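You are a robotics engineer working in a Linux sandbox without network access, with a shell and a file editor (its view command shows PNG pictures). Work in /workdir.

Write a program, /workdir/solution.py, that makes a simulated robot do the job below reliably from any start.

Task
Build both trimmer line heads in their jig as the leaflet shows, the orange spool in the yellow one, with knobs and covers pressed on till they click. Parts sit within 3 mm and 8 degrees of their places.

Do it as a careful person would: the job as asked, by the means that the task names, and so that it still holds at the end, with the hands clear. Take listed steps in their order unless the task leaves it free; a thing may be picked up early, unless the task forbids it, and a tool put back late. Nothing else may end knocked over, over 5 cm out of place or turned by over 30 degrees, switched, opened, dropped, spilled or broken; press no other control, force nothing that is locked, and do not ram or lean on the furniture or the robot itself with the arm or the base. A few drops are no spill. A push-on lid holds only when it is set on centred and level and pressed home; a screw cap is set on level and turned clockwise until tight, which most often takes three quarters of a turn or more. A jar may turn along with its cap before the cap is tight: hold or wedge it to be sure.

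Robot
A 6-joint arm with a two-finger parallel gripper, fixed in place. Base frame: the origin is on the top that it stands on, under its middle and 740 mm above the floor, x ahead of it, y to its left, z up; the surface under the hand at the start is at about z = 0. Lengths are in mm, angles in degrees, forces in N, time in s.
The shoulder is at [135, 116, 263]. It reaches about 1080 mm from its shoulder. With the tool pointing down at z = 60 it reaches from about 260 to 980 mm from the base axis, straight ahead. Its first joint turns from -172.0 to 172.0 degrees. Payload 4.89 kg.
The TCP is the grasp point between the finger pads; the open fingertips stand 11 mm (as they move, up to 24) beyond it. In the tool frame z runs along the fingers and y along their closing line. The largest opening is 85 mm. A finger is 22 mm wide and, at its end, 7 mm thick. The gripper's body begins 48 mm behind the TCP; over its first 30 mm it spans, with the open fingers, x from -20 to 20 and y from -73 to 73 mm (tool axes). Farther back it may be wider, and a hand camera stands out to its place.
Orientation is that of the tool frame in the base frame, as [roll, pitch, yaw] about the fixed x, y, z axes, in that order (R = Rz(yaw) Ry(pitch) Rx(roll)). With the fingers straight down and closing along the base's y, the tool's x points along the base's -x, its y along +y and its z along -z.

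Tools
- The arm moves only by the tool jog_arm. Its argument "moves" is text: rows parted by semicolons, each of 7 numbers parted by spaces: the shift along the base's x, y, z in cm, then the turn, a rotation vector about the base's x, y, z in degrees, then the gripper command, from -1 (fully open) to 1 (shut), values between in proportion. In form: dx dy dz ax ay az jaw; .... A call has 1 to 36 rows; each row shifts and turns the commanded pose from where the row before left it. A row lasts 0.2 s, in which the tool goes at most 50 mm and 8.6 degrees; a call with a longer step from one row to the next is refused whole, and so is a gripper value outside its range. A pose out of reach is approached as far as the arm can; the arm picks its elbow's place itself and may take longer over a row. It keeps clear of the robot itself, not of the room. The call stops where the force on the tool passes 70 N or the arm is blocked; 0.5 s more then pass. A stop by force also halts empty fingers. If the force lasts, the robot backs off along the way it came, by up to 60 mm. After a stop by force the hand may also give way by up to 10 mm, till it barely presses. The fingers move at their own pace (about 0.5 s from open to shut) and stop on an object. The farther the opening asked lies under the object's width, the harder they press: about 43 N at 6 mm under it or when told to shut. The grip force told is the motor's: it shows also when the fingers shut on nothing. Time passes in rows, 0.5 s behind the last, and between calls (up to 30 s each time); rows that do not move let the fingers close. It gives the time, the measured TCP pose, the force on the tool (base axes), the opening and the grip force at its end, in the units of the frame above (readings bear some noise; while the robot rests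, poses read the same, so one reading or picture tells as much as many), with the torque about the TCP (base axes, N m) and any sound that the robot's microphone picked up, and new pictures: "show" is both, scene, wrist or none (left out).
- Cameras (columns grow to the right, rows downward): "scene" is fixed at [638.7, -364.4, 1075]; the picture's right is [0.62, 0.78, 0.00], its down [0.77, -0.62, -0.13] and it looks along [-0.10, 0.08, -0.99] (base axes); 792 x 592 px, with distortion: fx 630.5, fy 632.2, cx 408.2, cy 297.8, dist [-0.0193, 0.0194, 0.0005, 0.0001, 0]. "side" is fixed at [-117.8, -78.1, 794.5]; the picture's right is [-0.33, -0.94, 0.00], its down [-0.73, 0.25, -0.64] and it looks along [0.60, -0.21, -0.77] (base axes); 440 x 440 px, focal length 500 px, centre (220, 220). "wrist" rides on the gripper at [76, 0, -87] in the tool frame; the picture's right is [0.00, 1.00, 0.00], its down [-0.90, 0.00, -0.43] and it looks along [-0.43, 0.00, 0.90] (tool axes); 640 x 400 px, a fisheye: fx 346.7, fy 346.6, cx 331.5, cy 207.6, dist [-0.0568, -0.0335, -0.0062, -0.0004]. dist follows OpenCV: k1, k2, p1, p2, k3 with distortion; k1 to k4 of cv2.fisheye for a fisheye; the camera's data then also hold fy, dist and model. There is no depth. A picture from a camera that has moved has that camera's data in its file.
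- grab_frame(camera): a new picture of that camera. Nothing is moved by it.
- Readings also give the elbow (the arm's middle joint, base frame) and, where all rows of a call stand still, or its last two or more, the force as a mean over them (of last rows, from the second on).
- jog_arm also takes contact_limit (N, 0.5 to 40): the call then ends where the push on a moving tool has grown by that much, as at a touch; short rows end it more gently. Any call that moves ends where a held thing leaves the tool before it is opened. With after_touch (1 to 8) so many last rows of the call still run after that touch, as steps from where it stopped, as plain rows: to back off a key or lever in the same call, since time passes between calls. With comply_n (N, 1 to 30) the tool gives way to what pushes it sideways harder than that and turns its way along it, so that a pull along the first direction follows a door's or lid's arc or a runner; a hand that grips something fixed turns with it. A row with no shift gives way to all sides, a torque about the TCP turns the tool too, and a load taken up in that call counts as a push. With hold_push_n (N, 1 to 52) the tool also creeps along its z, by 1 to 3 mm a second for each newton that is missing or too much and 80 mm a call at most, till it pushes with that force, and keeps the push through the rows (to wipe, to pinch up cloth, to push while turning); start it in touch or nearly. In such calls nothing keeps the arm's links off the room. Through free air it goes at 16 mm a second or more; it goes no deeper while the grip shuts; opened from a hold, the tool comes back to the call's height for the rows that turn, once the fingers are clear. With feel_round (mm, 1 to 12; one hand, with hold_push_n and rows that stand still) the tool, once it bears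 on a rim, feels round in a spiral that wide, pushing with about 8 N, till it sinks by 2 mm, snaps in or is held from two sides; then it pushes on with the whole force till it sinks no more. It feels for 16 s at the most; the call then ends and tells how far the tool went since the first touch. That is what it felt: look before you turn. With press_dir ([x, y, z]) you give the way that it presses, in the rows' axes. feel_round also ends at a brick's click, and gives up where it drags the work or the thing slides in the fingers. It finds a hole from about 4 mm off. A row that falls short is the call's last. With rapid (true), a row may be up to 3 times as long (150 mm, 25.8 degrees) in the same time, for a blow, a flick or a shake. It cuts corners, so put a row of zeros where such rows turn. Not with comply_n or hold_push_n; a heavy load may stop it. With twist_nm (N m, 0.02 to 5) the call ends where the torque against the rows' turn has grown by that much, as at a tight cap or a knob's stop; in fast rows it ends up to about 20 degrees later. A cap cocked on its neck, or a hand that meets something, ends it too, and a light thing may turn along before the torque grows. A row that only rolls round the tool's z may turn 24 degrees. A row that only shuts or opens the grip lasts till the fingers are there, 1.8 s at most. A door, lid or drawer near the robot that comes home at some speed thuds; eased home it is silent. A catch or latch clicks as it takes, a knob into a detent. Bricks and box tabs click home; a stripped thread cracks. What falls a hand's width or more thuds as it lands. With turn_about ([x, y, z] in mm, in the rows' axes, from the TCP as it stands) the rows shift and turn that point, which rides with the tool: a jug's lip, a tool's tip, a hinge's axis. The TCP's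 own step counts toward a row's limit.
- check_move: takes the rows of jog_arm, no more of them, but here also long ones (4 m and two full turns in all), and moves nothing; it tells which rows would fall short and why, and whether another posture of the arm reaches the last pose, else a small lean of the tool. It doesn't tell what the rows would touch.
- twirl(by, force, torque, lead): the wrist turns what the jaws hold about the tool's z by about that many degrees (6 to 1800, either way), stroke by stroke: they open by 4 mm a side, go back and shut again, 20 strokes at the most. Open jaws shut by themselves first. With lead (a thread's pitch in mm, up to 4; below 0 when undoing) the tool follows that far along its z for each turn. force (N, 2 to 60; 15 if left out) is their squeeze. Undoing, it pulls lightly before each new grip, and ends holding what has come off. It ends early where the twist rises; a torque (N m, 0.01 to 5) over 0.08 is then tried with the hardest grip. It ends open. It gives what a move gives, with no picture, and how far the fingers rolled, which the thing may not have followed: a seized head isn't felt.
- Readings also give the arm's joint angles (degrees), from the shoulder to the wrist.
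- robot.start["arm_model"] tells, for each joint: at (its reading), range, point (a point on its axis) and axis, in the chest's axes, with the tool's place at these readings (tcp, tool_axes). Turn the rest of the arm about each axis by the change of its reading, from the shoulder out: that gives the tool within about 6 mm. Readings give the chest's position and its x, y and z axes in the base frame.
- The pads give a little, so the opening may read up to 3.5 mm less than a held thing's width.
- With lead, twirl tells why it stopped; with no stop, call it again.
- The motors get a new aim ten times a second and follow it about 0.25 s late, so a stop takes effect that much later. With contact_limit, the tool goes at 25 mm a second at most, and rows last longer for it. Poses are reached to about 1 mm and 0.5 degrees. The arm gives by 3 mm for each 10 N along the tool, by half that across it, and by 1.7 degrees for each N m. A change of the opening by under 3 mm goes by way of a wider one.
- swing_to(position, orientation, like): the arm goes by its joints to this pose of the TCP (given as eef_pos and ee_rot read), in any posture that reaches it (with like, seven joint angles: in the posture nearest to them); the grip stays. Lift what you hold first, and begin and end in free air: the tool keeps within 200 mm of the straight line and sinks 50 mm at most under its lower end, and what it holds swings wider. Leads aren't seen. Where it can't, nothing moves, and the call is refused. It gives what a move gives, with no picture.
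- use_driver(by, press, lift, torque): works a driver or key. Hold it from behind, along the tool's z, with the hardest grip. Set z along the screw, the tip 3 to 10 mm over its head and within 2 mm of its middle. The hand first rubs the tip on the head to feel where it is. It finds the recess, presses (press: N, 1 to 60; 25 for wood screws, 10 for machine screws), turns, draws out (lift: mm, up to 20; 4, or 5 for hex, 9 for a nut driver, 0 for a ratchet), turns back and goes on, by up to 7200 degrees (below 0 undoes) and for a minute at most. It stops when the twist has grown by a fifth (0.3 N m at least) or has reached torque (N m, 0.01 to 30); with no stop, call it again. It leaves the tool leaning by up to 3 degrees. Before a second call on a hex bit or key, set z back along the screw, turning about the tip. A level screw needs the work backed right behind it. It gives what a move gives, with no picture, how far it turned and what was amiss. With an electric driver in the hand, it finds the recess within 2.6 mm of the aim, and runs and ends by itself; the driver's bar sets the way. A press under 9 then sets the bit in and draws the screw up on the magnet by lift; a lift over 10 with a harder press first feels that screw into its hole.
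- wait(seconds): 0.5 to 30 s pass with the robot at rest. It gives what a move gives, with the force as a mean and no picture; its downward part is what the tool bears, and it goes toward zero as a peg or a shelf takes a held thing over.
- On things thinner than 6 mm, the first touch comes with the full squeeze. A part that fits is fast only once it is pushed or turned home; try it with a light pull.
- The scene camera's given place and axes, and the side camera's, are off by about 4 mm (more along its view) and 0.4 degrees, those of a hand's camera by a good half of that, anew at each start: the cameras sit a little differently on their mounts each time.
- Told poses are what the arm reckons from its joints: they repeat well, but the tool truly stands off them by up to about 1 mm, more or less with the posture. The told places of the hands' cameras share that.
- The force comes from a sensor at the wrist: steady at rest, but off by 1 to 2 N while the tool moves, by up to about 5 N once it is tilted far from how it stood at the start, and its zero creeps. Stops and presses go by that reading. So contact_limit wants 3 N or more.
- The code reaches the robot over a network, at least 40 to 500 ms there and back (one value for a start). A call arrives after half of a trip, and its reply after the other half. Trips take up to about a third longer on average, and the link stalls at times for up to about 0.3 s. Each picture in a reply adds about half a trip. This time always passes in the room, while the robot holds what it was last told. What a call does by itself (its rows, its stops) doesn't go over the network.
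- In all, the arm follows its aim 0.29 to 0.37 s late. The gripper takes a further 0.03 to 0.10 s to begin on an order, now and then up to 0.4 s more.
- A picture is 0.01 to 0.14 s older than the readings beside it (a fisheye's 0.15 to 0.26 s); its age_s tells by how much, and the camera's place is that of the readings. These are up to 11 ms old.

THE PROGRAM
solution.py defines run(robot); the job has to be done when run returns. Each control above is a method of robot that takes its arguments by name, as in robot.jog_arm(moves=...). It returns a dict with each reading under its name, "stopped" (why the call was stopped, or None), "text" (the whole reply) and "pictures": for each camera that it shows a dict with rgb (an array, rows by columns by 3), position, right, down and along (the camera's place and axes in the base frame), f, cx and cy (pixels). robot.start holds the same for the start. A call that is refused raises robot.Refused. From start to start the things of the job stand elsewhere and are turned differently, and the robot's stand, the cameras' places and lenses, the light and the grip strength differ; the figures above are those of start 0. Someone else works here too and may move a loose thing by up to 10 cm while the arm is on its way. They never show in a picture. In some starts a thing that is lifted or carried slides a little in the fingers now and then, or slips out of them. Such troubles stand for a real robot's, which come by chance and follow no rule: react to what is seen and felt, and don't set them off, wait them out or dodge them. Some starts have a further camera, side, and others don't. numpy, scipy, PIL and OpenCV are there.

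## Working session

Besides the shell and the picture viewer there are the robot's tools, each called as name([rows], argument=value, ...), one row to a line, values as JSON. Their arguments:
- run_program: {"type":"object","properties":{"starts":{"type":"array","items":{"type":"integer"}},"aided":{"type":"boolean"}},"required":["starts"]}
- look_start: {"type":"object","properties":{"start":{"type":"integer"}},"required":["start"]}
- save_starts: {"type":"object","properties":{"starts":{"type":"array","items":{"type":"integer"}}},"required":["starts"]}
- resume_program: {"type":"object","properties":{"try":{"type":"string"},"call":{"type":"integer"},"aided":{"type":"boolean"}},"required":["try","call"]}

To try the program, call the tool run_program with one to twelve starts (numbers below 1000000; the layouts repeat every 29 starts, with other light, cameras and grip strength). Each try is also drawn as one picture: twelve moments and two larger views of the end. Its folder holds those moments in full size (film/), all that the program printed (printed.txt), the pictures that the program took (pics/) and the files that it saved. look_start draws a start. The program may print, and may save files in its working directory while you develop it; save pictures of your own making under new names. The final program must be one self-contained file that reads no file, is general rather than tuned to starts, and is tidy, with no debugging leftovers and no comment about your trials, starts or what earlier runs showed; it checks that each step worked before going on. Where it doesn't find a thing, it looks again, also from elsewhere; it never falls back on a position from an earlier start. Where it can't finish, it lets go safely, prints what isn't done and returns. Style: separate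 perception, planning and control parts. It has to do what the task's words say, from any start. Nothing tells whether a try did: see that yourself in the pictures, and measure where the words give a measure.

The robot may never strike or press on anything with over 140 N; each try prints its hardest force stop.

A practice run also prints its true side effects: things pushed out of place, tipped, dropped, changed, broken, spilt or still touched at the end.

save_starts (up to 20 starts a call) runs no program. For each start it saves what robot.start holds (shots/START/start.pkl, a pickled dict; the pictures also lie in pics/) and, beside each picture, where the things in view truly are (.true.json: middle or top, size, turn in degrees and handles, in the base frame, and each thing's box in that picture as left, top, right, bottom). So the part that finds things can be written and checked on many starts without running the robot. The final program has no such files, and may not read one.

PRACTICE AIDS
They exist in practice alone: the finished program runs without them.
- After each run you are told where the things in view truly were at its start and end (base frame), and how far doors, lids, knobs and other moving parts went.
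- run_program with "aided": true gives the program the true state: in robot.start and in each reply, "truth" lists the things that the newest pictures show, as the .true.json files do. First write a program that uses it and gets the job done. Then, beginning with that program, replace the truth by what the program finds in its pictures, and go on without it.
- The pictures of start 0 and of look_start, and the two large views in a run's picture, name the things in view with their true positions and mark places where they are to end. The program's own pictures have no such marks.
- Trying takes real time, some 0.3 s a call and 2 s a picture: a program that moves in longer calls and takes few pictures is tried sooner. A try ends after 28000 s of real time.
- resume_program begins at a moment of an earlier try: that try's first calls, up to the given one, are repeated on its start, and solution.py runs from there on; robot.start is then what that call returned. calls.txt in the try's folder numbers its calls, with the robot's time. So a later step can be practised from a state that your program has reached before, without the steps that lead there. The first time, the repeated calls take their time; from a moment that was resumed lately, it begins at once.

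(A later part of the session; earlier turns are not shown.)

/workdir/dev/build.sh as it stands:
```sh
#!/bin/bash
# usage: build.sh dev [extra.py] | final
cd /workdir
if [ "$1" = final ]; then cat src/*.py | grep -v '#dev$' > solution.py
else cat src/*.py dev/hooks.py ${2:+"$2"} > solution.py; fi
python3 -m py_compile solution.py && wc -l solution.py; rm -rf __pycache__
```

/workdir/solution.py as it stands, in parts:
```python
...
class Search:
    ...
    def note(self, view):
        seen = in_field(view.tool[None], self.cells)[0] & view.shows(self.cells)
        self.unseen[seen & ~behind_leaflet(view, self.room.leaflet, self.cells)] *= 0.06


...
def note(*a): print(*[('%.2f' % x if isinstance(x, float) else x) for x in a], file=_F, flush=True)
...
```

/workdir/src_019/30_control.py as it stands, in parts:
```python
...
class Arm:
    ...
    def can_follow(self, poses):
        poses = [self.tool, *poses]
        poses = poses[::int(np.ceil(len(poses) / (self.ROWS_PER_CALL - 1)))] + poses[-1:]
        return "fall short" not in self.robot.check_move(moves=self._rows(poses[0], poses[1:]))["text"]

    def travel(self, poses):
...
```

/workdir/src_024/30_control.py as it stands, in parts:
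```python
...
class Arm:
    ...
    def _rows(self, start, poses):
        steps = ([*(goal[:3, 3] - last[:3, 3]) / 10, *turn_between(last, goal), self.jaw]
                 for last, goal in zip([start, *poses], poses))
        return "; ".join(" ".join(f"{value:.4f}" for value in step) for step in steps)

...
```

```bash
cd /workdir; cat src/20_planning.py src/30_control.py
```

```text
# ======================================================================================
# Planning
# ======================================================================================

CLEARANCE = 7.0
FULL_OPENING = 85.0
CAMERA_SEAT = np.array([76.0, 0.0, -87.0])      # in the tool frame
SHOULDER = np.array([60.0, 0.0, 263.0])         # on the first joint's axis
UPPER_ARM, FOREARM, SIDE_STEP, WRIST_LINK, HAND_LENGTH = 425.0, 392.0, 134.0, 100.0, 242.0
LINK_RADII = np.array([65, 65, 60, 56, 56, 56, 56, 56, 56, 60, 60])     # from the wrist to the elbow, then across the wrist


def straight(start, goal, step):
    """Poses along the line to the goal, at most step mm and 8 degrees apart."""
    shift, turn = goal[:3, 3] - start[:3, 3], turn_between(start, goal)
    count = int(max(1, np.ceil(length(shift) / step), np.ceil(length(turn) / 8.0)))
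    turned = shifted(start, -start[:3, 3])
    return [pose(start[:3, 3] + shift * share, turn * share) @ turned for share in np.arange(1, count + 1) / count]


def arm_posture(tools):
    """For each tool pose: whether it is in reach, the hand's unwrapped yaw, and spheres round the links."""
    tool_x, tool_z = tools[:, :3, 0], tools[:, :3, 2]
    wrist = tools[:, :3, 3] - HAND_LENGTH * tool_z - SHOULDER
    base_turn = np.degrees(np.arctan2(wrist[:, 1], wrist[:, 0]) - np.arcsin(SIDE_STEP / np.maximum(length(wrist[:, :2]), SIDE_STEP)))
    outward = np.stack([np.cos(np.radians(base_turn)), np.sin(np.radians(base_turn)), 0 * base_turn], axis=1)
    sideways = np.cross(UP, outward)
    link = unit(np.cross(sideways, tool_z))
    roll = np.degrees(np.arctan2((np.cross(link, tool_x) * tool_z).sum(axis=1), (link * tool_x).sum(axis=1)))
    forearm_end = wrist + WRIST_LINK * link - SIDE_STEP * sideways
    out, span = (forearm_end * outward).sum(axis=1), length(forearm_end)
    rise = np.arctan2(forearm_end[:, 2], out) + np.arccos(
        np.clip((UPPER_ARM ** 2 + span ** 2 - FOREARM ** 2) / (2 * UPPER_ARM * span), -1, 1))
    elbow = UPPER_ARM * (np.cos(rise)[:, None] * outward + np.sin(rise)[:, None] * UP)
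    in_reach = (out > 125) & (span < UPPER_ARM + FOREARM - 7) & (abs(roll) < 168)
    in_reach &= (base_turn > -130) & (base_turn < 165)      # the arm cannot pass the post
    links = [forearm_end + share * (elbow - forearm_end) for share in np.linspace(0, 1, 9)]
    links += [forearm_end + share * SIDE_STEP * sideways for share in (0.5, 1)]
    return in_reach, base_turn + 180 - roll, np.stack(links, axis=1) + SHOULDER


def hand_spheres(opening):
    """Centres and radii of spheres that cover the hand, in the tool frame; the first ten are the fingers'."""
    gap, tip = opening / 2, fingertip(opening)
    finger = np.array([(-6, gap + 4, tip - 5, 6), (6, gap + 4, tip - 5, 6), (0, gap + 7, tip - 18, 12),
                       (0, gap + 13, tip - 38, 17), (0, 44 + gap / 5, -62, 22)])
    body = [(0, 0, -75, 38), (0, 0, -112, 46), (0, 0, -155, 46), (0, 0, -198, 48), (0, 0, -242, 62),
            (88, 0, -105, 32), (52, 0, -118, 26), (-52, 0, -100, 27)]
    spheres = np.vstack([finger, finger * [1, -1, 1, 1], body])
    return spheres[:, :3], spheres[:, 3]


def finger_points(opening):
    """Points that fill the fingers and the front of the gripper's body, in the tool frame."""
    gap, tip = opening / 2, fingertip(opening)
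    boxes = [((-11, gap, tip - 37), (11, gap + 7, tip), (7, 3, 11)), ((-8, gap + 10, tip - 37), (8, gap + 12.5, tip - 6), (5, 2, 8)),
             ((-18, gap, tip - 50), (18, gap + 39, tip - 37), (8, 9, 2)), ((-20, 0, -78), (20, 73, -48), (5, 9, 2))]
    points = np.array([point for low, high, counts in boxes for point in itertools.product(*map(np.linspace, low, high, counts))])
    return np.vstack([points, points * [1, -1, 1]])


def box_distance(points, low, high):
    return length(np.maximum(np.maximum(low - points, points - high), 0))


class Room:
    """What the arm has to keep clear of."""

    def __init__(self, jig, leaflet):
        self.jig, self.leaflet = jig, leaflet
        self.loose = []         # the parts that have been seen on the table
        self.placed = []        # the parts in the jig

    def fixed_distance(self, points):
        """How far the points are from the leaflet, the wall behind it, and the robot's stand."""
        x, y, z = np.moveaxis(apply(inverse(self.leaflet), points), -1, 0)
        face = (z * LEAFLET_DEPTH - (y + 8) * LEAFLET_HEIGHT) / np.hypot(LEAFLET_DEPTH, LEAFLET_HEIGHT)
        outside = np.stack([np.maximum(np.maximum(face, -8 - y), z - LEAFLET_HEIGHT - 5), abs(x) - LEAFLET_HALF - 12], axis=-1)
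        leaflet = np.where(outside.max(axis=-1) > 0, length(np.maximum(outside, 0)), outside.max(axis=-1))
        wall = (points - apply(self.leaflet, (0, LEAFLET_DEPTH, 0))) @ self.jig[:3, 1]
        plinth = box_distance(points, PLINTH[0] * [1, 1, 0], PLINTH[1])
        column = np.maximum(length(points[..., :2] - SHOULDER[:2]) - 70, points[..., 2] - SHOULDER[2] - 80)
        return np.min([leaflet, wall, plinth, column, length(points[..., :2] - CAMERA_POST) - 25], axis=0)

    def clearance(self, tools, opening, without=None, fingers=True):
        """For each tool pose, the least gap between the arm and the room; far below zero if out of reach.

        Unless fingers is set, the fingers may reach in among the parts.
        """
        tools = np.asarray(tools)
        in_reach, _, links = arm_posture(tools)
        centres, radii = hand_spheres(opening)
        points = centres @ tools[:, :3, :3].transpose(0, 2, 1) + tools[:, None, :3, 3]
        gaps = box_distance(apply(inverse(self.jig), points), [*-PLATE_HALF, 0], [*PLATE_HALF, RING_TOP])
        for part in self.loose + self.placed:
            if part is not without:
                beside, above = length((points - part.middle)[..., :2]) - part.radius, points[..., 2] - part.top
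                gaps = np.minimum(gaps, np.hypot(np.maximum(beside, 0), np.maximum(above, 0)))
        gaps[:, 10:] = np.minimum(gaps[:, 10:], points[:, 10:, 2])
        gaps[:, :0 if fingers else 10] = np.inf
        gaps = (np.minimum(gaps, self.fixed_distance(points)) - radii).min(axis=1)
        return np.where(in_reach, np.minimum(gaps, (self.fixed_distance(links) - LINK_RADII).min(axis=1)), -100.0)

    def solids(self, place, loose=True):
        """The shapes and poses of the things near a place, with or without the loose ones."""
        parts = [part for part in self.placed + self.loose * loose if length((part.middle - place)[:2]) < part.radius + 75]
        return [(JIG, self.jig)] + [(part.kind.shape, part.pose) for part in parts]

    def relief(self, place):
        """A function that gives the height of what lies under points near the place, with a small margin."""
        step, count = 0.7, 130
        across = np.arange(-count, count + 1) * step
        grid = np.stack(np.meshgrid(place[0] + across, place[1] + across, 0.0, indexing="ij"), axis=-1)[:, :, 0]
        heights = np.zeros(grid.shape[:2])
        for shape, frame in self.solids(place):
            ground = apply(inverse(frame), grid)
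            for z in np.arange(0.5, apply(frame, shape.edges[:, :3])[:, 2].max() + 25, 1.2):
                heights = np.maximum(heights, (z + 1.2) * shape.solid(ground + z * frame[2, :3]))
        heights = cv2.dilate(heights, cv2.getStructuringElement(cv2.MORPH_ELLIPSE, (5, 5)))

        def height_under(points):
            cells = np.clip(np.rint((points - place) / step).astype(int) + count, 0, 2 * count)
            return heights[cells[..., 0], cells[..., 1]]
        return height_under

    def is_free(self, places, radius):
        """Whether discs of that radius on the table touch nothing that is known."""
        gaps = np.minimum(self.fixed_distance(places * [1, 1, 0]),
                          box_distance(apply(inverse(self.jig), places)[..., :2], -PLATE_HALF, PLATE_HALF))
        for part in self.loose:
            gaps = np.minimum(gaps, length((places - part.middle)[..., :2]) - part.radius)
        return gaps > radius

    def travel_height(self):
        """A height at which anything passes over the parts, loose or placed."""
        return max([40.0] + [part.top for part in self.placed + self.loose]) + 9.0


def lowest_point(tool, opening, load=None):
    """The height of the lowest point of the fingertips, and of the held part if there is one."""
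    tips = apply(tool, [(x, y, fingertip(opening)) for x in (-11, 11) for y in (-opening / 2, opening / 2)])
    return np.vstack([tips, apply(tool, load.hull)] if load else [tips])[:, 2].min()


def unwrapped_yaw(tool):
    """The hand's yaw, counted on in full turns as far as the last joint has turned."""
    rough = arm_posture(tool[None])[1][0]
    return rough + wrap(yaw_of(tool) - rough)


def traverse(start, goal, bend):
    """Poses from start to goal, straight (bend 0) or round the base (bend 1), within the wrist's range."""
    ends = np.array([start[:3, 3], goal[:3, 3]]) - SHOULDER
    radii, bearings = length(ends[:, :2]), np.degrees(np.arctan2(ends[:, 1], ends[:, 0]))
    yaws = [unwrapped_yaw(start), unwrapped_yaw(goal)]
    first, last = (pose(turn=(0, 0, -yaw)) @ shifted(end, -end[:3, 3]) for yaw, end in zip(yaws, (start, goal)))
    tip = turn_between(first, last)
    way = length(ends[1] - ends[0]) * (1 + 0.7 * bend)
    count = int(np.ceil(max(1, way / 36, np.hypot(yaws[1] - yaws[0], length(tip)) / 7.5)))
    poses = []
    for share in np.arange(1, count + 1) / count:
        line = ends[0] + share * (ends[1] - ends[0])
        curve = np.interp(share, (0, 1), radii) * heading(np.interp(share, (0, 1), bearings)) + line[2] * UP
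        place = SHOULDER + line + bend * (curve - line)
        poses.append(pose(place, (0, 0, np.interp(share, (0, 1), yaws))) @ pose(turn=tip * share) @ first)
    return poses


def plan_route(room, start, goal, openings, load=None):
    """A path to the goal that is clear at each of the openings: up, across and down."""
    def raised(tool, height):
        """The tool lifted straight up or, where the arm has no room for that, along itself or towards the base."""
        rise = max(0.0, height - lowest_point(tool, min(openings), load))
        inward = unit((SHOULDER - tool[:3, 3]) * [1, 1, 0])
        options = [shifted(tool, rise * way / way[2]) for way in (UP, tool[:3, 2], UP + 0.2 * inward)]
        return next((option for option in options if gap([option]) > 4), options[0])

    def gap(poses):
        gaps = [room.clearance(poses, opening).min() for opening in set(openings)]
        if load:
            gaps.append(room.fixed_distance(np.array([apply(tool, load.hull[::4]) for tool in poses])).min())
        return min(gaps)

    least = np.clip(gap([raised(tool, room.travel_height()) for tool in (start, goal)]) - 1, -6, CLEARANCE)
    for extra in (0, 30, 70, 130, 200, 270):
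        height = room.travel_height() + extra
        first, last = raised(start, height), raised(goal, height)
        vias = [raised(hand_pose(apply(room.jig, (x, 60, 0)), yaw), height)
                for x in (0, -170, 170) for yaw in (yaw_of(goal), yaw_of(start), yaw_of(room.jig) + 90)]
        ways = itertools.chain((traverse(first, last, bend) for bend in (0, 1)),
                               (traverse(first, via, 1) + traverse(via, last, 1) for via in vias))
        for way in ways:
            if gap(way) > least:
                rising = straight(start, first, 30) if first[2, 3] > start[2, 3] + 0.5 else []
                sinking = straight(last, goal, 30) if last[2, 3] > goal[2, 3] + 0.5 else []
                return rising + way + sinking
    raise Trouble("there is no clear way for the arm")


def travel_cost(start, tools):
    """Roughly the seconds that it takes to get to each tool pose."""
    turn = abs(arm_posture(tools)[1] - arm_posture(start[None])[1])
    return np.maximum(length(tools[:, :3, 3] - start[:3, 3]) / 180, turn / 38)


# ---- Grasps ----------------------------------------------------------------------------

LEANS = np.array([-33, -22, -11, 0, 13, 26, 39, 50, 57])   # further over, the camera or the wrist meets the table
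PAD_OFFSETS = (0, -3, 3, -6, 6, -8, 8, -9.5, 9.5, -11.5, 11.5, -13, 13)


@dataclass(eq=False)
class Grasp:
    """A way to take a part. Only a direct one serves to put it into the jig; after any other it is set down."""
    tool: np.ndarray
    opening: float
    least: float            # the range of the opening when the fingers have closed
    most: float
    direct: bool = False
    release_lean: float = 0.0
    rights_it: bool = True  # let go at that lean, the part will stand

    def hover(self, part):
        """The pose over the grasp at which the fingers are clear of the part."""
        return shifted(self.tool, (part.top + 8.0 - lowest_point(self.tool, self.least)) * UP)

    def is_like(self, tool):
        return length(self.tool[:3, 3] - tool[:3, 3]) < 15 and length(turn_between(self.tool, tool)) < 10


def direct_grasps(room, part, start):
    """The clear grasps of a standing part from straight above, best first."""
    kind, width = part.kind, part.kind.grip_width
    turns = np.array([90, 270] if kind.name == "eyelet" else range(0, 360, 15))
    place = part.pose[:3, 3] + (kind.grip_height + fingertip(width)) * UP
    tools = np.array([hand_pose(place, yaw_of(part.pose) + turn) for turn in turns])
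    gaps = np.min([room.clearance([shifted(tool, rise * UP) for tool in tools], width + 13, without=part) for rise in (0, 25, 50)], axis=0)
    if part in room.loose: note('   direct gaps', gaps.round())  #dev
    askew = abs(wrap(turns - 90, 180)) * kind.keyed         # a lug is to face the camera
    costs = askew / 6 + travel_cost(start, tools) + np.maximum(25 - gaps, 0) / 2
    return [Grasp(tools[index], width + 13, width - 3, width + 3, direct=True) for index in np.argsort(costs) if gaps[index] > CLEARANCE]


def pinches(part, handle, turn):
    """Grasps of one handle of the part with the tool turned like that, each with its cost; unchecked for room."""
    kind, (radius, low, high) = part.kind, handle
    held = inverse(turn) @ shifted(part.pose, -apply(part.pose, (low + high) / 2 * UP))
    core, skin = spots(segment(low * UP, high * UP, 12)), spots(circles(2.0, (radius, low), (radius, high)))
    squareness = max(abs(held[1, 2]), length(held[1, :2]))
    if kind.name == "eyelet":
        core, skin, squareness = np.vstack([core + [x, 0, 0] for x in (-4, 4)]), kind.whole.edges[:, :3], abs(held[1, :3]).max()
    core, width = apply(held, core), np.ptp(apply(held, skin)[:, 1])
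    askew = np.degrees(np.arccos(min(squareness, 1.0)))
    leans = LEANS if askew < 10 else np.degrees(np.arcsin(turn[2:3, 0]))
    ups = np.stack([np.sin(np.radians(leans)), 0 * leans, -np.cos(np.radians(leans))], axis=1)
    upness = ups @ held[:3, 2]
    tilts = np.degrees(np.arccos(np.clip(abs(upness) if kind.reversible else upness, -1, 1)))
    costs = 2.5 * np.maximum(tilts - 7, 0) + 0.15 * tilts + 0.1 * abs(leans)
    lean, up, tilt = (values[costs.argmin()] for values in (leans, ups, tilts))
    foot = (apply(held, kind.whole.edges[:, :3]) @ up).min()
    for side, depth, gap in itertools.product(PAD_OFFSETS, (-2, 0, 1.5, 3, 4.5, 6, 8, 11), (6.5, 4, 2.5)):
        overlap = np.mean((abs(core[:, :1] - side + [-3.5, 0, 3.5]) < 10) & (core[:, 2:] < depth - 1))
        fall = max(0.0, foot - (side * up[0] + depth * up[2] - 11 * abs(up[0]) - 1.5))
        if overlap > 0.21 and width + 2 * gap < FULL_OPENING:
            tool = shifted(turn, apply(part.pose, (low + high) / 2 * UP)) @ pose((side, 0, depth - fingertip(width)))
            grasp = Grasp(tool, width + 2 * gap, width - 4 if askew < 10 else 8, width + 3, False, lean, askew < 10 and tilt < 20)
            yield costs.min() + 1.5 * askew + 60 * max(0.8 - overlap, 0) + side ** 2 / 6 + 50 / gap + 4 * fall, grasp


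def other_grasps(room, part, start):
    """The clear grasps of a part that lies in any way, best first: those after which it can be stood upright."""
    axes = part.pose[:3, :3].T[0 if part.kind.name == "eyelet" else 2:]
    level = axes[abs(axes[:, 2]).argmin()]
    turns = [hand_pose((0, 0, 0), np.degrees(np.arctan2(level[1], level[0])) + yaw, lean) for yaw in np.arange(0, 360, 7.5) for lean in LEANS]
    rough = np.array([shifted(turn, part.middle - 10 * turn[:3, 2]) for turn in turns])
    costs = travel_cost(start, rough) + 0.25 * abs(np.resize(LEANS, len(turns)))
    usable = room.clearance(rough, part.kind.grip_width, fingers=False) > -12
    options = [(cost + costs[index], grasp) for index in np.flatnonzero(usable) for handle in part.kind.handles
               for cost, grasp in pinches(part, handle, turns[index])]
    height_under = room.relief(part.middle)
    fingers = functools.cache(finger_points)
    for cost, grasp in sorted(options, key=lambda option: option[0]):
        points = apply(grasp.tool, np.vstack([fingers(round(opening)) for opening in (grasp.opening, grasp.most + 2)]))
        if (points[:, 2] - height_under(points)).min() > 1.3:
            if room.clearance([grasp.tool, grasp.hover(part)], grasp.opening, fingers=False).min() > 4:
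                note('   cost', cost)  #dev
                yield grasp


def plan_grasps(room, part, start):
    """The clear grasps of a part, best first."""
    if not part.astray:
        yield from direct_grasps(room, part, start)[:6]
    yield from other_grasps(room, part, start)


def plan_set_down(room, load, lean, start, opening, green):
    """Tool poses with that lean that put the held part on a free place, from where it can be taken directly."""
    kind = load.kind
    places = apply(room.jig, np.array(list(itertools.product(np.arange(-360, 361, 24), np.arange(-168, 241, 24), [0]))))
    places = places[room.is_free(places, kind.radius + 28) & green(places, kind.radius + 14)]
    places = places[np.argsort(length(places - start[:3, 3]) + 0.6 * length(places - room.jig[:3, 3]))]
    for place, turn in itertools.product(places[:80], (0, 45, -45, 90, -90, 135, -135, 180)):
        tool = hand_pose((0, 0, 0), yaw_of(start) + turn, lean)
        tool = shifted(tool, (place - apply(tool, load.middle)) * [1, 1, 0] - lowest_point(tool, opening, load) * UP)
        if room.clearance([tool, shifted(tool, 50 * UP)], opening + 10).min() > 5:
            standing = Part(kind, load.colour, upright(*place[:2], yaw=yaw_of(tool @ load.pose)))
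            if len(direct_grasps(room, standing, tool)) > (0 if kind.name == "eyelet" else 12):
                yield tool


# ---- Viewpoints ------------------------------------------------------------------------

def in_field(tools, points):
    """For each tool pose and point: whether the hand camera sees it well, past the fingers."""
    rays = points - (tools[:, :3, :3] @ CAMERA_SEAT + tools[:, :3, 3])[:, None]
    x, y, z = np.moveaxis(rays @ tools[:, :3, :3], -1, 0)
    angle = np.degrees(np.arctan2(-x, z))
    return (angle > 0) & (angle < 31) & (abs(y) < 0.8 * z) & (length(rays) < 380) & (length(rays[..., :2]) < -rays[..., 2])


def plan_view(room, point, near, opening, slant=(0, 0, 0)):
    """A clear tool pose, not far from near, from which the camera looks down on the point with about that slant."""
    slants = np.array([slant] + [size * heading(side) for size in (0.1, 0.25, 0.42, 0.6) for side in range(0, 360, 30)])
    eyes = point + np.vstack([distance * unit(UP + slants) for distance in (195, 240)])
    hidden = sum(ray_hits_box(point + 42 * heading(side), eyes, *PLINTH) for side in range(0, 360, 90))
    eye_costs = 12 * length(np.tile(slants, (2, 1)) - slant) + length(eyes - point) / 20 + 3 * hidden
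    tools, costs = [], []
    for turn, lean in itertools.product(range(-150, 181, 30), (0, 12, 24, 36, -12)):
        turned = hand_pose((0, 0, 0), yaw_of(near) + turn, lean)
        x, y, z = ((point - eyes) @ turned[:3, :3]).T
        angle = np.degrees(np.arctan2(-x, z))
        for index in np.flatnonzero((angle > 6) & (angle < 26) & (abs(y) < 0.5 * z)):
            tools.append(shifted(turned, eyes[index] - apply(turned, CAMERA_SEAT)))
            costs.append(eye_costs[index] + abs(angle[index] - 14) / 8 + abs(lean) / 24)
    tools = np.array(tools)
    costs = costs + travel_cost(near, tools) + 1000 * (room.clearance(tools, opening) < CLEARANCE)
    if costs.min() > 1000:
        raise Trouble("there is no clear viewpoint")
    return tools[costs.argmin()]


def plan_overlook(room, start):
    """A tool pose from which the camera sees the whole jig."""
    tools = np.array([hand_pose(apply(room.jig, (0, 0, 185)), yaw_of(room.jig) + turn) for turn in (90, -90, 60, -60, 120, -120)])
    costs = travel_cost(start, tools) + [0, 0, 9, 9, 9, 9] + 1000 * (room.clearance(tools, FULL_OPENING) < CLEARANCE)
    return tools[costs.argmin()]


def calibration_poses(jig):
    """Views of the jig from all round: near ones as when a part is put in, and far ones that show the leaflet's corners."""
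    near = [(turn, (x, 0, 48)) for turn, x in ((0, RING_X), (90, RING_X), (90, -RING_X), (180, -RING_X), (270, -RING_X), (270, RING_X))]
    far = [(0, (-100, -50, 170)), (180, (100, -50, 170))]
    return [hand_pose(apply(jig, place), yaw_of(jig) + turn) for turn, place in near + far]


class Search:
    """Keeps track of where on the table parts may still be unseen, and picks the next viewpoint."""

    def __init__(self, room):
        self.room = room
        cells = np.array(list(itertools.product(np.arange(-560, 561, 35), np.arange(-385, 386, 35), [10.0])))
        free = room.is_free(apply(room.jig, cells), 5)
        self.cells = apply(room.jig, cells[free])
        self.unseen = 1 / (1 + (cells[free, 0] / 380) ** 6 + (cells[free, 1] / 240) ** 6)
        grid = itertools.product(range(-480, 481, 80), range(-240, 321, 80), range(0, 360, 45), (-10, 15))
        tools = np.array([hand_pose(apply(room.jig, (x, y, 185)), yaw_of(room.jig) + yaw, lean) for x, y, yaw, lean in grid])
        self.tools = tools[room.clearance(tools, FULL_OPENING) > 3 * CLEARANCE]
        self.fields = in_field(self.tools, self.cells)

    def suspect(self, place):
        """Something may have moved to somewhere round this place."""
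        self.unseen = np.maximum(self.unseen, 4 / (1 + (length(self.cells[:, :2] - place[:2]) / 100) ** 5))

    def next_viewpoint(self, start):
        index = (self.fields @ self.unseen / (8 + travel_cost(start, self.tools))).argmax()
        tool = self.tools[index]
        self.unseen[self.fields[index]] *= 0.5
        self.tools, self.fields = np.delete(self.tools, index, axis=0), np.delete(self.fields, index, axis=0)
        return tool

    def note(self, view):
        seen = in_field(view.tool[None], self.cells)[0] & view.shows(self.cells)
        self.unseen[seen & ~behind_leaflet(view, self.room.leaflet, self.cells)] *= 0.06


# ======================================================================================
# Control
# ======================================================================================

class Arm:
    """Sends paths to the robot, and keeps its newest readings."""

    ROWS_PER_CALL = 36

    def __init__(self, robot):
        self.robot = robot
        self.reading = robot.start
        self.jaw = 1 - 2 * min(self.opening, FULL_OPENING) / FULL_OPENING
        self.mount = inverse(self.tool) @ told_camera(self.reading["pictures"]["wrist"])
        self.sounds = []
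        self.load = None        # the held part, posed in the tool frame
        self.load_width = 0.0

    @property
    def tool(self):
        result = pose(self.reading["eef_pos"])
        result[:3, :3] = Rotation.from_euler("xyz", self.reading["ee_rot"], degrees=True).as_matrix()
        return result

    @property
    def opening(self):
        return self.reading["opening"]

    @property
    def has_lost_load(self):
        return self.load is not None and self.opening < self.load_width - 3.0

    def _rows(self, start, poses):
        steps = ([*(goal[:3, 3] - last[:3, 3]) / 10, *turn_between(last, goal), self.jaw]
                 for last, goal in zip([start, *poses], poses))
        return "; ".join(" ".join(f"{value:.4f}" for value in step) for step in steps)

    def follow(self, poses, **options):
        """Runs one row to each pose. Returns why the arm stopped early, or None."""
        poses = [self.tool, *poses]
        for first in range(1, len(poses), self.ROWS_PER_CALL):
            rows = self._rows(poses[first - 1], poses[first:first + self.ROWS_PER_CALL])
            try:
                self.reading = self.robot.jog_arm(moves=rows, **options)
            except self.robot.Refused as refusal:
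                raise Trouble(f"the robot refused a move: {refusal}") from refusal
            self.sounds += re.findall("[a-z]+", str(self.reading.get("heard") or ""))
            trace(self, poses[-1], options)  #dev
            if self.has_lost_load:
                raise Trouble(f"the {self.load} has slipped out")
            if self.reading["stopped"]:
                return self.reading["stopped"]
        return None

    def can_follow(self, poses):
        poses = [self.tool, *poses]
        poses = poses[::int(np.ceil(len(poses) / (self.ROWS_PER_CALL - 1)))] + poses[-1:]
        text = self.robot.check_move(moves=self._rows(poses[0], poses[1:]))["text"]
        if "fall short" in text: note('   CHECK', len(poses), text[:300])  #dev
        return "fall short" not in text

    def travel(self, poses):
        """Follows a path through free air."""
        stopped = self.follow(poses)
        if not stopped and length(self.tool[:3, 3] - poses[-1][:3, 3]) > 2.0:
            stopped = self.follow(straight(self.tool, poses[-1], 20))
        if stopped:
            raise Trouble(f"the arm stopped on its way: {stopped}")

    def go(self, room, goal, opening=None):
        """Travels round what is in the room; the opening changes only once the fingers are above it all."""
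        if opening is None:
            opening = self.opening
        elif abs(opening - self.opening) > 2:
            too_low = room.travel_height() - lowest_point(self.tool, min(opening, self.opening))
            if too_low > 1:
                self.rise(too_low)
            self.jaw = 1 - 2 * opening / FULL_OPENING
        self.travel(plan_route(room, self.tool, goal, (self.opening, opening), self.load))

    def can_go(self, room, goal, opening, further):
        """Whether there is a way to the goal, and on from there to a further pose."""
        try:
            return self.can_follow(plan_route(room, self.tool, goal, (opening,), self.load) + [further])
        except Trouble:
            return False

    def rise(self, by):
        self.travel(straight(self.tool, shifted(self.tool, by * UP), 12))

    def sink(self, by, limit):
        """Goes straight down until the push has grown by the limit. Returns why it stopped early, or None."""
        return self.follow(straight(self.tool, shifted(self.tool, -by * UP), 3), contact_limit=limit)

    def settle(self, goal, tolerance, point=(0, 0, 0)):
        """Brings a point of the tool frame exactly over its nearby goal.

        Very small steps do not move the arm, so each try goes by way of a short swerve.
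        """
        for attempt in range(9):
            miss = length((apply(self.tool, point) - apply(goal, point))[:2])
            turn = turn_between(self.tool, goal)
            slack = 1 + attempt / 10
            note('settle', attempt, (apply(self.tool, point) - apply(goal, point)), turn)  #dev
            if miss < tolerance * slack and length(turn) < 0.45 * slack and abs(self.tool[2, 3] - goal[2, 3]) < 0.9:
                return
            self.travel(straight(self.tool, shifted(goal, (1.8, 1.8, 2.5)), 12) + [goal, goal])

    def push(self, force, **options):
        """Bears down along the tool with that force for a second."""
        self.follow([self.tool] * 5, hold_push_n=force, **options)

    def jiggle(self, force):
        """Bears down with that force while the hand goes round a tiny circle and rocks about the upright."""
        start = self.tool
        turned = shifted(start, -start[:3, 3])
        circle = [pose(start[:3, 3] + 1.5 * heading(angle), np.sin(np.radians(2 * angle + 45)) * UP) @ turned
                  for angle in range(0, 405, 45)]
        self.follow([start, start, *circle, start, start], hold_push_n=force)

    def set_opening(self, opening):
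        self.jaw = float(np.clip(1 - 2 * opening / FULL_OPENING, -1, 1))
        self.follow([self.tool])

    def let_go(self):
        self.load = None
        self.set_opening(self.load_width + 8)

    def look(self):
        """A picture of the hand camera, taken at rest."""
        self.follow([self.tool], show="wrist")
        return View(self.reading["pictures"]["wrist"], self.tool, self.opening, self.mount)

    def overview(self, camera="scene"):
        return View(self.robot.grab_frame(camera=camera)["pictures"][camera])
```

```bash
cd /workdir; cat src/35_scout.py src/40_job.py
```

```text
# ======================================================================================
# The job
# ======================================================================================

def lookalikes(kind):
    return [other for other in KINDS.values() if abs(other.radius - kind.radius) < 4]


class Scout:
    """Takes the hand camera about, and keeps track of where the parts are."""

    def __init__(self, arm):
        self.arm = arm
        self.room = self.find_furniture()
        views = self.get_bearings()
        self.search = Search(self.room)
        self.overlook = None        # a view of the jig as it was before the present step
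        self.dropped = set()        # kinds of which a part may lie in any way
        self.hunt = []              # the looks that are still to be taken for a part that got lost
        self.strays = []            # places where something unknown lies
        self.examined = []
        self.sides = itertools.count(90, 110)       # each second look at a part comes from another side
        for view in views:
            if view.tool[2, 3] > 100:
                self.take_stock(view)

    def look_from(self, tool, opening=FULL_OPENING):
        self.arm.go(self.room, tool, opening)
        return self.arm.look()

    def look_at(self, point, slant, near=None, opening=FULL_OPENING):
        return self.look_from(plan_view(self.room, point, self.arm.tool if near is None else near, opening, slant), opening)

    def look_at_jig(self):
        self.overlook = self.look_from(plan_overlook(self.room, self.arm.tool))

    def find_furniture(self):
        """Finds the jig and the leaflet, looking from other places if need be."""
        arm = self.arm
        views = [View(picture, arm.tool if name == "wrist" else None, arm.opening)
                 for name, picture in arm.reading["pictures"].items()]
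        for bearing in (-35, 0, -70, 35, None):
            jig = find_jig(views[-3:])
            leaflet = None if jig is None else find_leaflet(views, jig)
            if leaflet is not None:
                return Room(jig, leaflet)
            if bearing is not None:
                arm.rise(max(1.0, 420 - arm.tool[2, 3]))
                arm.travel(traverse(arm.tool, hand_pose(SHOULDER + 430 * heading(bearing) + 160 * UP, bearing + 180), 1))
                views += [arm.look(), arm.overview()]
        raise Impasse("the jig and its leaflet were not found")

    def get_bearings(self):
        """Measures the jig, the leaflet and the hand camera's mount from views all round the jig, and returns these."""
        arm, room = self.arm, self.room
        tools = [hand_pose(apply(room.jig, (0, 0, 170) - 30 * heading(yaw)), yaw_of(room.jig) + yaw) for yaw in range(0, 360, 45)]
        tools = np.array(tools)[room.clearance(tools, FULL_OPENING) > CLEARANCE]
        for tool in tools[np.argsort(travel_cost(arm.tool, tools))]:
            views = [self.look_from(tool)]
            jig = find_jig(views)
            if jig is not None:
                break
        else:
            raise Impasse("the hand camera did not find the jig")
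        room.jig = jig
        tools = sorted((tool for tool in calibration_poses(jig) if room.clearance([tool], FULL_OPENING)[0] > CLEARANCE), key=unwrapped_yaw)
        if unwrapped_yaw(arm.tool) > np.mean([unwrapped_yaw(tool) for tool in tools]):
            tools.reverse()
        views += [self.look_from(tool) for tool in tools]
        room.jig, arm.mount = calibrate(views, jig, arm.mount)
        room.leaflet = find_leaflet(views, room.jig, room.leaflet)
        note('jig', room.jig[:3, 3], yaw_of(room.jig), 'mount', arm.mount[:3, 3], 'leaflet', (inverse(room.jig) @ room.leaflet)[:3, 3], yaw_of(room.leaflet))  #dev
        _pickle.dump((room.jig, room.leaflet, arm.mount), open('room.pkl', 'wb'))  #dev
        return views

    # ---- Parts that stand on the table

    def take_stock(self, view):
        """Lists the standing parts that the view shows, unless they were seen better before."""
        room = self.room
        for part in find_parts(view, room.jig, room.leaflet, view.eye, 1.2 * view.eye[2]):
            if part.kind not in self.dropped and all(part.grain < 1.2 * old.grain for old in self.rivals(part)):
                self.enter(part)
        self.search.note(view)

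    def rivals(self, part):
        return [old for old in self.room.loose if length((old.middle - part.middle)[:2]) < 0.8 * max(old.radius, part.radius) + 4]

    def enter(self, part):
        """Lists a loose part in the stead of those that were seen at its place."""
        rivals = self.rivals(part)
        part.setbacks = max([0] + [old.setbacks for old in rivals])
        self.room.loose = [old for old in self.room.loose if old not in rivals] + [part]
        note('  stock', part, part.middle, part.astray, part.score, part.grain, truth_near(self.arm, part.pose))  #dev

    def forget(self, part, view):
        """The part is not where it was thought to be."""
        self.room.loose.remove(part)
        self.search.suspect(part.middle)
        self.examined.clear()
        self.take_stock(view)

    def confirm(self, part, grasp):
        """Looks at a standing part from above, or aslant if it glares. Returns the part as seen, and the view."""
        for slant in (0.0, 0.42):
            side = heading(yaw_of(grasp.tool) + next(self.sides)) if slant else UP
            view = self.look_at(part.pose[:3, 3], slant * side, grasp.tool, grasp.opening)
            found = identify(view, lookalikes(part.kind), part.middle, 12)
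            note('above', found, found and (found.pose[:3, 3], yaw_of(found.pose), found.score), truth_near(self.arm, part.pose))  #dev
            if found and (found.kind, found.colour) == (part.kind, part.colour):
                self.take_stock(view)
                self.enter(found)
                return found, view
            if table_test(view)(part.pose[None, :3, 3], part.kind.radius)[0]:
                break
        self.forget(part, view)
        raise Trouble(f"the {part} is not where it was seen")

    # ---- Parts that are unknown or lost

    def miss(self, kind, *places):
        """A part of this kind has fallen or toppled near these places."""
        self.dropped.update(lookalikes(kind))
        for place in places:
            self.search.suspect(place)
        self.hunt, self.strays, self.examined = ["jig"] + 8 * ["table"], [], []

    def note_strays(self, view, kind, before=None):
        """Lists the unknown things in view that have about the size of this kind."""
        room = self.room
        strays = find_strays(view, room.jig, room.leaflet, room.loose + room.placed * (before is None), before)
        for place, radius in sorted(strays, key=lambda stray: abs(stray[1] - kind.radius - 6)):
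            on_jig = (abs(apply(inverse(room.jig), place)[:2]) < PLATE_HALF + 15).all()
            place = place + (view.eye - place) * (kind.height / 2 + (12 + 0.25 * kind.radius if on_jig else 3)) / view.eye[2]
            known = any(length((part.middle - place)[:2]) < 0.6 * part.radius for part in room.loose)
            tired = sum(length(old - place) < 15 for old in self.examined) > 1
            note('  stray', place, radius, known, tired)  #dev
            if 0.4 * kind.radius < radius < 1.6 * kind.radius + 12 and room.fixed_distance(place) > 0 and not known and not tired:
                self.strays.append(place)

    def examine(self, place, kind, colour):
        """Looks at a place from three sides, and lists what is there: the wanted part, or any that stands."""
        yaw = yaw_of(self.arm.tool)
        views = [self.look_at(place, 0.42 * heading(yaw + side)) for side in (90, 0, -90)]
        self.examined.append(place)
        blockers = self.room.solids(place, loose=False)
        keep('examine', views, place, kind.name, self.room)  #dev
        lying = find_lying(views, kind, place, blockers, self.room.solids(place))
        standing = [identify(view, KINDS.values(), view.eye + (place - view.eye) * (view.eye[2] - 12) / (view.eye - place)[2], 14) for view in views]
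        standing = max(filter(None, standing), key=lambda part: merit(views, part, blockers), default=None)
        note('standing', standing, standing and merit(views, standing, blockers) / kind.radius)  #dev
        if standing and lying and merit(views, lying, blockers) > merit(views, standing, blockers):
            if standing.kind is not kind or lying.tilt > 5 or abs(lying.middle[2] - standing.middle[2]) > 3:
                standing = None
        if lying:
            lying.colour = colour
        part = standing or lying
        note('FOUND', part, part and (part.astray, part.middle.round(1), round(part.tilt)), truth_near(self.arm, pose(place), 30))  #dev
        if part:
            self.enter(part)
            if (part.kind, part.colour) == (kind, colour):
                self.hunt, self.strays = [], []

    def locate(self, kind, colour, goal):
        """A loose part of that kind and colour; the jig and the table are searched until one is known."""
        room = self.room
        for _ in range(45):
            parts = [part for part in room.loose if (part.kind, part.colour) == (kind, colour) and part.setbacks < 4]
            if parts and not self.hunt:
                return min(parts, key=lambda part: apart(part.pose, goal) - 600 * part.score + 500 * part.setbacks - 2000 * part.astray)
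            if self.strays:
                self.examine(self.strays.pop(0), kind, colour)
            elif self.hunt and self.hunt.pop(0) == "jig":
                self.note_strays(self.look_from(self.overlook.tool), kind, self.overlook)
            else:
                view = self.look_from(self.search.next_viewpoint(self.arm.tool))
                self.take_stock(view)
                self.note_strays(view, kind)
        raise Impasse(f"no {kind.name} was found that the hand can take")


@dataclass(eq=False)
class Step:
    """One part of the leaflet's sequence, and where it goes in its housing's frame."""
    kind: Kind
    colour: str
    head: str           # the colour of the head that it belongs to
    x: float
    seat: float         # height of its foot when home
    mouth: float        # height at which its foot first can meet something
    play: float         # how closely it has to be centred
    clicks: bool = False

    def __str__(self):
        return f"{self.colour} {self.kind.name}".strip() + f" of the {self.head} head"


def leaflet_steps():
    heads, spools = ("yellow", "red"), ("orange", "green")
    return ([Step(KINDS["housing"], head, head, 0, 0.0, RING_TOP - PLATE_TOP, 0.25) for head in heads]
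            + [Step(KINDS["eyelet"], "", head, x, SILL, RIM, 0.3) for head in heads for x in (SLOT_X, -SLOT_X)]
            + [Step(KINDS["spring"], "", head, 0, CUP_FLOOR, POST, 0.45) for head in heads]
            + [Step(KINDS["spool"], colour, head, 0, 7.7, POST, 0.4) for head, colour in zip(heads, spools)]
            + [Step(KINDS["knob"], "", head, 0, 33.4, 47.7, 0.35, clicks=True) for head in heads]
            + [Step(KINDS["cover"], head, head, 0, 29.5, 57.7, 0.4, clicks=True) for head in heads])


class Builder:
    """Carries out the steps, checking each by sight and touch."""

    def __init__(self, arm):
        self.arm = arm
        self.scout = Scout(arm)
        self.room = self.scout.room
        self.heads = {colour: self.room.jig @ upright(x, 0, PLATE_TOP) for colour, x in (("yellow", RING_X), ("red", -RING_X))}
        self.grasp = None           # how the held part was taken
        self.first_sight = None     # its pose in the hand, as the camera saw it then
        self.failed = []            # the tool poses of grasps that did not work

    # ---- Taking a part

    def choose_grasp(self, part):
        arm = self.arm
        fresh = (grasp for grasp in plan_grasps(self.room, part, arm.tool) if not any(grasp.is_like(tool) for tool in self.failed))
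        unreachable = []
        for grasp in fresh:
            if not any(grasp.is_like(tool) for tool in unreachable):
                if arm.can_go(self.room, grasp.hover(part), grasp.opening, grasp.tool):
                    note('grasp', part, 'direct' if grasp.direct else (grasp.tool[:3, 3], round(yaw_of(grasp.tool)), round(np.degrees(np.arcsin(grasp.tool[2, 0]))), grasp.release_lean, grasp.rights_it, round(grasp.opening, 1), round(grasp.most - 3, 1)))  #dev
                    return grasp
                note('   unreachable', grasp.direct, grasp.tool[:3, 3], round(yaw_of(grasp.tool)))  #dev
                unreachable.append(grasp.tool)
        part.setbacks += 1
        self.failed.clear()
        if part.astray:
            self.room.loose.remove(part)
            self.scout.miss(part.kind, part.middle)
        raise Trouble(f"the {part} is out of the hand's reach")

    def approach(self, part):
        """Brings the fingers over the part; one that stands is measured on the way. Returns it and its grasp."""
        grasp = self.choose_grasp(part)
        if part.astray:
            self.arm.go(self.room, grasp.hover(part), grasp.opening)
            return part, grasp
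        part, above = self.scout.confirm(part, grasp)
        grasp = self.choose_grasp(part)
        near = self.scout.look_from(grasp.hover(part), grasp.opening)
        note('near', scan(near, part.kind.shape, [part.pose], 2.0)[1], truth_near(self.arm, part.pose))  #dev
        if near.shows(part.hull).mean() > 0.45 and scan(near, part.kind.shape, [part.pose], 2.0)[1] < 0.4:
            self.failed.append(grasp.tool)
            self.scout.forget(part, near)
            raise Trouble(f"the {part} has moved")
        measured = fit([above, near], part.kind.shape, part.pose, ON_TABLE_TWO_VIEWS, widths=(4, 3, 2, 1.5, 1.5))
        grasp.tool, part.pose = measured @ inverse(part.pose) @ grasp.tool, measured
        note('two', part.pose[:3, 3], yaw_of(part.pose))  #dev
        return part, grasp

    def take(self, part):
        """Grips the part and lifts it."""
        arm = self.arm
        part, grasp = self.approach(part)
        arm.settle(grasp.hover(part), 0.6)
        blocked = arm.sink(arm.tool[2, 3] - grasp.tool[2, 3], 5)
        if not blocked:
            arm.set_opening(0)
        self.room.loose.remove(part)
        if blocked or not grasp.least < arm.opening < grasp.most:
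            arm.set_opening(grasp.opening)
            arm.rise(40)
            self.failed.append(grasp.tool)
            self.scout.miss(part.kind, part.middle)
            raise Trouble(f"the fingers did not get hold of the {part}")
        self.grasp, arm.load_width = grasp, arm.opening
        arm.load = Part(part.kind, part.colour, inverse(arm.tool) @ part.pose)
        if grasp.direct:
            self.measure_load()
        arm.rise(12)

    def measure_load(self):
        """Finds how a part that was taken from straight above sits between the fingers."""
        load = self.arm.load
        load.pose[1, 3] = 0.0
        view = self.arm.look()
        self.first_sight, _ = held_pose(view, load)
        note('held', load.pose[:3, 3], '->', self.first_sight[:3, 3], yaw_of(self.first_sight))  #dev
        if load.kind.name in ("eyelet", "spring"):      # little of them shows between the fingers
            load.pose[0, 3] += np.clip(self.first_sight[0, 3] - load.pose[0, 3], -0.6, 0.6) / 2
        else:
            load.pose = self.first_sight
        if load.kind.name == "eyelet":                  # the pads square it up
            load.pose = load.pose @ pose(turn=(0, 0, wrap(yaw_of(load.pose), 90)))
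        self.report_load(view)  #dev

    def report_load(self, view):  #dev
        load = self.arm.load; frame = view.tool @ load.pose  #dev
        note('load', load, yaw_of(load.pose), 'expected at', apply(frame, (0, 0, load.kind.height / 2)), truth_near(self.arm, frame, 8, load.kind.name))  #dev
  #dev
    def has_slid(self, view):
        """Whether the held part no longer sits in the hand as it did when it was gripped."""
        self.report_load(view)  #dev
        found, score = held_pose(view, self.arm.load)
        slide, turn = length(found[:3, 3] - self.first_sight[:3, 3]), length(turn_between(self.first_sight, found))
        note('flat', found[:3, 3] - self.first_sight[:3, 3], turn, score)  #dev
        return slide > 1.0 or turn > 1.0 or score < 0.3

    def set_down(self):
        """Puts the held part on a free place of the table, upright if the grasp allows it."""
        arm, room, load = self.arm, self.room, self.arm.load
        tools = plan_set_down(room, load, self.grasp.release_lean, arm.tool, arm.opening, table_test(arm.overview()))
        tool = next((tool for tool in tools if arm.can_go(room, shifted(tool, 15 * UP), arm.opening, tool)), None)
        if tool is None:
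            raise Trouble(f"there is no free place for the {load}")
        arm.go(room, shifted(tool, 15 * UP))
        arm.sink(min(27, lowest_point(arm.tool, arm.opening) - 1.2), 4)
        place, yaw = apply(arm.tool, load.middle), yaw_of(arm.tool @ load.pose)
        arm.let_go()
        arm.rise(load.kind.height)
        note('SETDOWN', place, truth_near(arm, pose(place), 40, load.kind.name))  #dev
        if self.grasp.rights_it:
            room.loose.append(Part(load.kind, load.colour, upright(*place[:2], yaw=yaw), 1.0, 0.5))
        else:
            self.scout.miss(load.kind, place)

    # ---- Putting a part in

    def seat_pose(self, step):
        return self.heads[step.head] @ upright(step.x, 0, step.seat)

    def tool_over(self, step, height, near):
        """The tool pose, turned about like near, that holds the part upright over its seat at that height."""
        seat, load = shifted(self.seat_pose(step), (height - step.seat) * UP), self.arm.load
        turn = yaw_of(near @ load.pose) - yaw_of(seat)
        turn -= wrap(turn, 180) if step.kind.keyed else 0
        return seat @ pose(turn=(0, 0, turn)) @ inverse(load.pose)

    def check_seat(self, step, view):
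        """Measures where the ring or the housing is that the held part goes into."""
        blockers = [(step.kind.shape, view.tool @ self.arm.load.pose)]
        blockers += [(part.kind.shape, part.pose) for part in self.room.placed if part.kind.name != "housing"]
        head = self.heads[step.head]
        shape, frame = (RING, shifted(head, -PLATE_TOP * UP)) if step.kind.name == "housing" else (HOUSING, head)
        found = fit([view], shape, frame, (0.4, 0.4, 0.01, 0.01, 0.01, 0.5), blockers=blockers)
        note('target', found[:3, 3] - frame[:3, 3], yaw_of(inverse(frame) @ found), likeness(view, shape, found, blockers=blockers, tinted=False)[0])  #dev
        if likeness(view, shape, found, blockers=blockers, tinted=False)[0] > 0.3:
            self.heads[step.head] = found @ inverse(frame) @ head

    def is_home(self, step, pushed):
        """Whether the held part has got home: by the click, by the depth, and by sight where that may deceive."""
        arm, seat, shape = self.arm, self.seat_pose(step), step.kind.shape
        frame = arm.tool @ arm.load.pose
        note('INSERT', step, 'short', frame[2, 3] - seat[2, 3], 'off', frame[:2, 3] - seat[:2, 3], arm.sounds, truth_near(arm, seat, 8, step.kind.name))  #dev
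        if step.clicks:
            return "snap" in arm.sounds
        if step.kind.name == "housing":             # it may wedge askew
            frame = fit([arm.look()], shape, frame, ANY_WAY, widths=(6, 4, 3, 2, 1.5, 1.5))
            note('   seen', frame[2, 3] - seat[2, 3], tilt_of(frame))  #dev
            return frame[2, 3] - seat[2, 3] < 0.6 and tilt_of(frame) < 1.0
        if pushed:                                  # it may have slid up in the fingers
            frame = fit([arm.look()], shape, frame, (0.03, 0.03, 4, 0.01, 0.01, 0.01), widths=(6, 4, 3, 2, 1.5))
            note('   seen', frame[2, 3] - seat[2, 3])  #dev
        return frame[2, 3] - seat[2, 3] < 1.2

    def lower(self, step, feel):
        """Lowers the held part into its seat, by feel if need be. Returns whether it got home."""
        def height():
            return (arm.tool @ arm.load.pose)[2, 3] - self.heads[step.head][2, 3]

        arm = self.arm
        arm.sounds.clear()
        arm.sink(height() - step.seat + 2, 7)
        for pushes in range(3):
            if self.is_home(step, pushes > 0):
                return True
            if step.clicks and pushes != 1:
                arm.push(11)
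            elif feel and pushes == 0 and height() > step.mouth - 2.5:
                arm.push(9, feel_round=2.5)
            else:
                arm.jiggle(7)
        return self.is_home(step, True)

    def put_in(self, step, wary):
        """Carries the held part to its seat, lets go of it there and returns its pose.

        If wary, a part that has slid in the fingers is not put in.
        """
        arm, room, kind = self.arm, self.room, step.kind
        seat = self.seat_pose(step)
        yaws = np.array([0, 180]) + (yaw_of(arm.tool) - yaw_of(arm.tool @ arm.load.pose)) * kind.keyed
        tools = np.array([self.tool_over(step, step.mouth + 10, hand_pose(seat[:3, 3], yaw_of(seat) + yaw)) for yaw in yaws])
        arm.go(room, tools[np.argmin(travel_cost(arm.tool, tools) + 100 * ~arm_posture(tools)[0])])
        for attempt in range(3):
            view = arm.look()
            if self.has_slid(view) and wary:
                raise Trouble(f"the {arm.load} does not sit in the fingers as it did")
            self.check_seat(step, view)
            arm.settle(self.tool_over(step, step.mouth + 3, arm.tool), step.play, arm.load.pose[:3, 3])
            if self.lower(step, feel=attempt > 0):
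                break
            arm.travel(straight(arm.tool, self.tool_over(step, step.mouth + 8, arm.tool), 8))
        else:
            self.scout.hunt = ["jig", "table"]
            raise Trouble("it does not go into its seat")
        seat = self.seat_pose(step)
        turn = wrap(yaw_of(arm.tool @ arm.load.pose) - yaw_of(seat), 180) * kind.keyed
        arm.let_go()
        arm.rise(kind.height - kind.grip_height + 6)
        view, blockers = arm.look(), [(other.kind.shape, other.pose) for other in room.placed]
        found = fit([view], kind.shape, seat @ pose(turn=(0, 0, turn)), blockers=blockers)
        note('PLACED', step, (inverse(seat) @ found)[:3, 3], yaw_of(inverse(seat) @ found), likeness(view, kind.shape, found, blockers=blockers, tinted=False), arm.sounds, truth_near(arm, seat, 8, kind.name))  #dev
        if not step.clicks and (apart(found, seat) > 2.5 or likeness(view, kind.shape, found, blockers=blockers, tinted=False)[0] < 0.33):
            self.scout.miss(kind, seat[:3, 3])
            raise Trouble("it is not to be seen in its seat")
        return found

    def has_fallen_home(self, step, part):
        """Whether a part that was lost lies in its seat just as if it had been put there."""
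        miss = part.middle - apply(self.seat_pose(step), step.kind.height / 2 * UP)
        height, tilt = (0.8, 1.2) if step.kind.name == "housing" else (2.0, 6.0)
        return not step.clicks and length(miss[:2]) < 2.0 and miss[2] < height and part.tilt < tilt

    # ---- A whole step

    def try_step(self, step, wary):
        """One try at getting a part into its seat. Returns its pose there, or None if it first has to be set down."""
        if self.arm.load:
            self.set_down()
        if self.scout.overlook is None:
            self.scout.look_at_jig()
            note('overlook', [round(likeness(self.scout.overlook, p.kind.shape, p.pose, blockers=[(o.kind.shape, o.pose) for o in self.room.placed if o is not p], tinted=False)[0].item(), 2) for p in self.room.placed])  #dev
        part = self.scout.locate(step.kind, step.colour, self.seat_pose(step))
        if self.has_fallen_home(step, part):
            note('HOME already')  #dev
            self.room.loose.remove(part)
            return self.seat_pose(step)
        self.take(part)
        return self.put_in(step, wary) if self.grasp.direct else None

    def recover(self, step):
        """After a try that failed: takes the hand clear of anything that it has met or lost."""
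        arm = self.arm
        lost = arm.has_lost_load
        if lost:
            self.scout.miss(step.kind, *np.linspace(self.grasp.tool[:3, 3], arm.tool[:3, 3], 4))
            arm.let_go()
        if lost or arm.reading["stopped"]:
            with contextlib.suppress(Trouble):
                arm.rise(40)

    def carry_out(self, step):
        self.failed.clear()
        for attempt in range(24):
            note('=====', step)  #dev
            try:
                frame = self.try_step(step, wary=attempt % 3 != 2)
            except Trouble as trouble:
                note('TROUBLE', trouble)  #dev
                print(f"Trying again with the {step}: {trouble}.")
                self.recover(step)
                continue
            if frame is not None:
                self.room.placed.append(Part(step.kind, step.colour, frame))
                self.heads[step.head] = frame if step.kind.name == "housing" else self.heads[step.head]
                self.scout.overlook, self.scout.strays = None, []
                return
        raise Impasse(f"the {step} took too many tries")

    def withdraw(self):
        """Puts down what is still held, and takes the hand clear."""
        arm = self.arm
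        with contextlib.suppress(Trouble):
            if arm.load:
                self.set_down()
        with contextlib.suppress(Trouble):
            if arm.load:                    # there was no free place, so it stays where it is
                arm.sink(lowest_point(arm.tool, arm.opening) - 1.2, 4)
                arm.let_go()
        with contextlib.suppress(Trouble):
            self.scout.look_at_jig()


def run(robot):
    steps, builder = leaflet_steps(), None
    try:
        builder = Builder(Arm(robot))
        while steps:
            builder.carry_out(steps[0])
            steps.pop(0)
    except (Trouble, Impasse) as trouble:
        print(f"Stopped: {trouble}.")
    if builder:
        builder.withdraw()
    print(f"Not done: {'; '.join(map(str, steps))}." if steps else "Both heads are built.")
```

```bash
cd /workdir; cp -r src src_027
python3 - <<'E'
p='src/30_control.py'
s=open(p).read()
old='''        text = self.robot.check_move(moves=self._rows(poses[0], poses[1:]))["text"]
        if "fall short" in text: note('   CHECK', len(poses), text[:300])  #dev
        return "fall short" not in text
'''
new='''        return "fall short" not in self.robot.check_move(moves=self._rows(poses[0], poses[1:]))["text"]
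'''
assert old in s
open(p,'w').write(s.replace(old,new))
E
dev/build.sh final; grep -n "note(\|trace(\|keep(\|_pickle\|report_load\|truth\|#dev\|open(" solution.py; python3 -m pyflakes solution.py 2>&1 | head; awk 'length>150' solution.py | wc -l; grep -n -B3 -A3 "^class Scout\|^class Step\|^@dataclass(eq=False)$" solution.py | head -90
```

```text
1836 solution.py
1235:    def note(self, view):
1454:        self.search.note(view)
python3.13: No module named pyflakes
0
140-    return (radius >= inner + (0.3 if inner else 0)) & (radius < outer - 0.3) & (z > low + 0.1) & (z < high - 0.3)
141-
142-
143:@dataclass(eq=False)
144-class Shape:
145-    """What a thing looks like: edges, outlines of upright cylinders, and tinted surface spots."""
146-    edges: np.ndarray
--
246-                    COVER.solid, [(24.0, 6.6, 17.7)])
247-
248-
249:@dataclass(eq=False)
250-class Kind:
251-    """A kind of part: its looks, its size, and where it is gripped."""
252-    name: str
--
271-    Kind("cover", COVER, WHOLE_COVER, 45.5, 19.0, 47.0, 8.5, [(23.7, 9.0, 17.7)], 0.57))}
272-
273-
274:@dataclass(eq=False)
275-class Part:
276-    kind: Kind
277-    colour: str             # empty for the kinds whose parts are all alike
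--
1064-PAD_OFFSETS = (0, -3, 3, -6, 6, -8, 8, -9.5, 9.5, -11.5, 11.5, -13, 13)
1065-
1066-
1067:@dataclass(eq=False)
1068-class Grasp:
1069-    """A way to take a part. Only a direct one serves to put it into the jig; after any other it is set down."""
1070-    tool: np.ndarray
--
1378-    return [other for other in KINDS.values() if abs(other.radius - kind.radius) < 4]
1379-
1380-
1381:class Scout:
1382-    """Takes the hand camera about, and keeps track of where the parts are."""
1383-
1384-    def __init__(self, arm):
--
1543-        raise Impasse(f"no {kind.name} was found that the hand can take")
1544-
1545-
1546:@dataclass(eq=False)
1547:class Step:
1548-    """One part of the leaflet's sequence, and where it goes in its housing's frame."""
1549-    kind: Kind
1550-    colour: str
```

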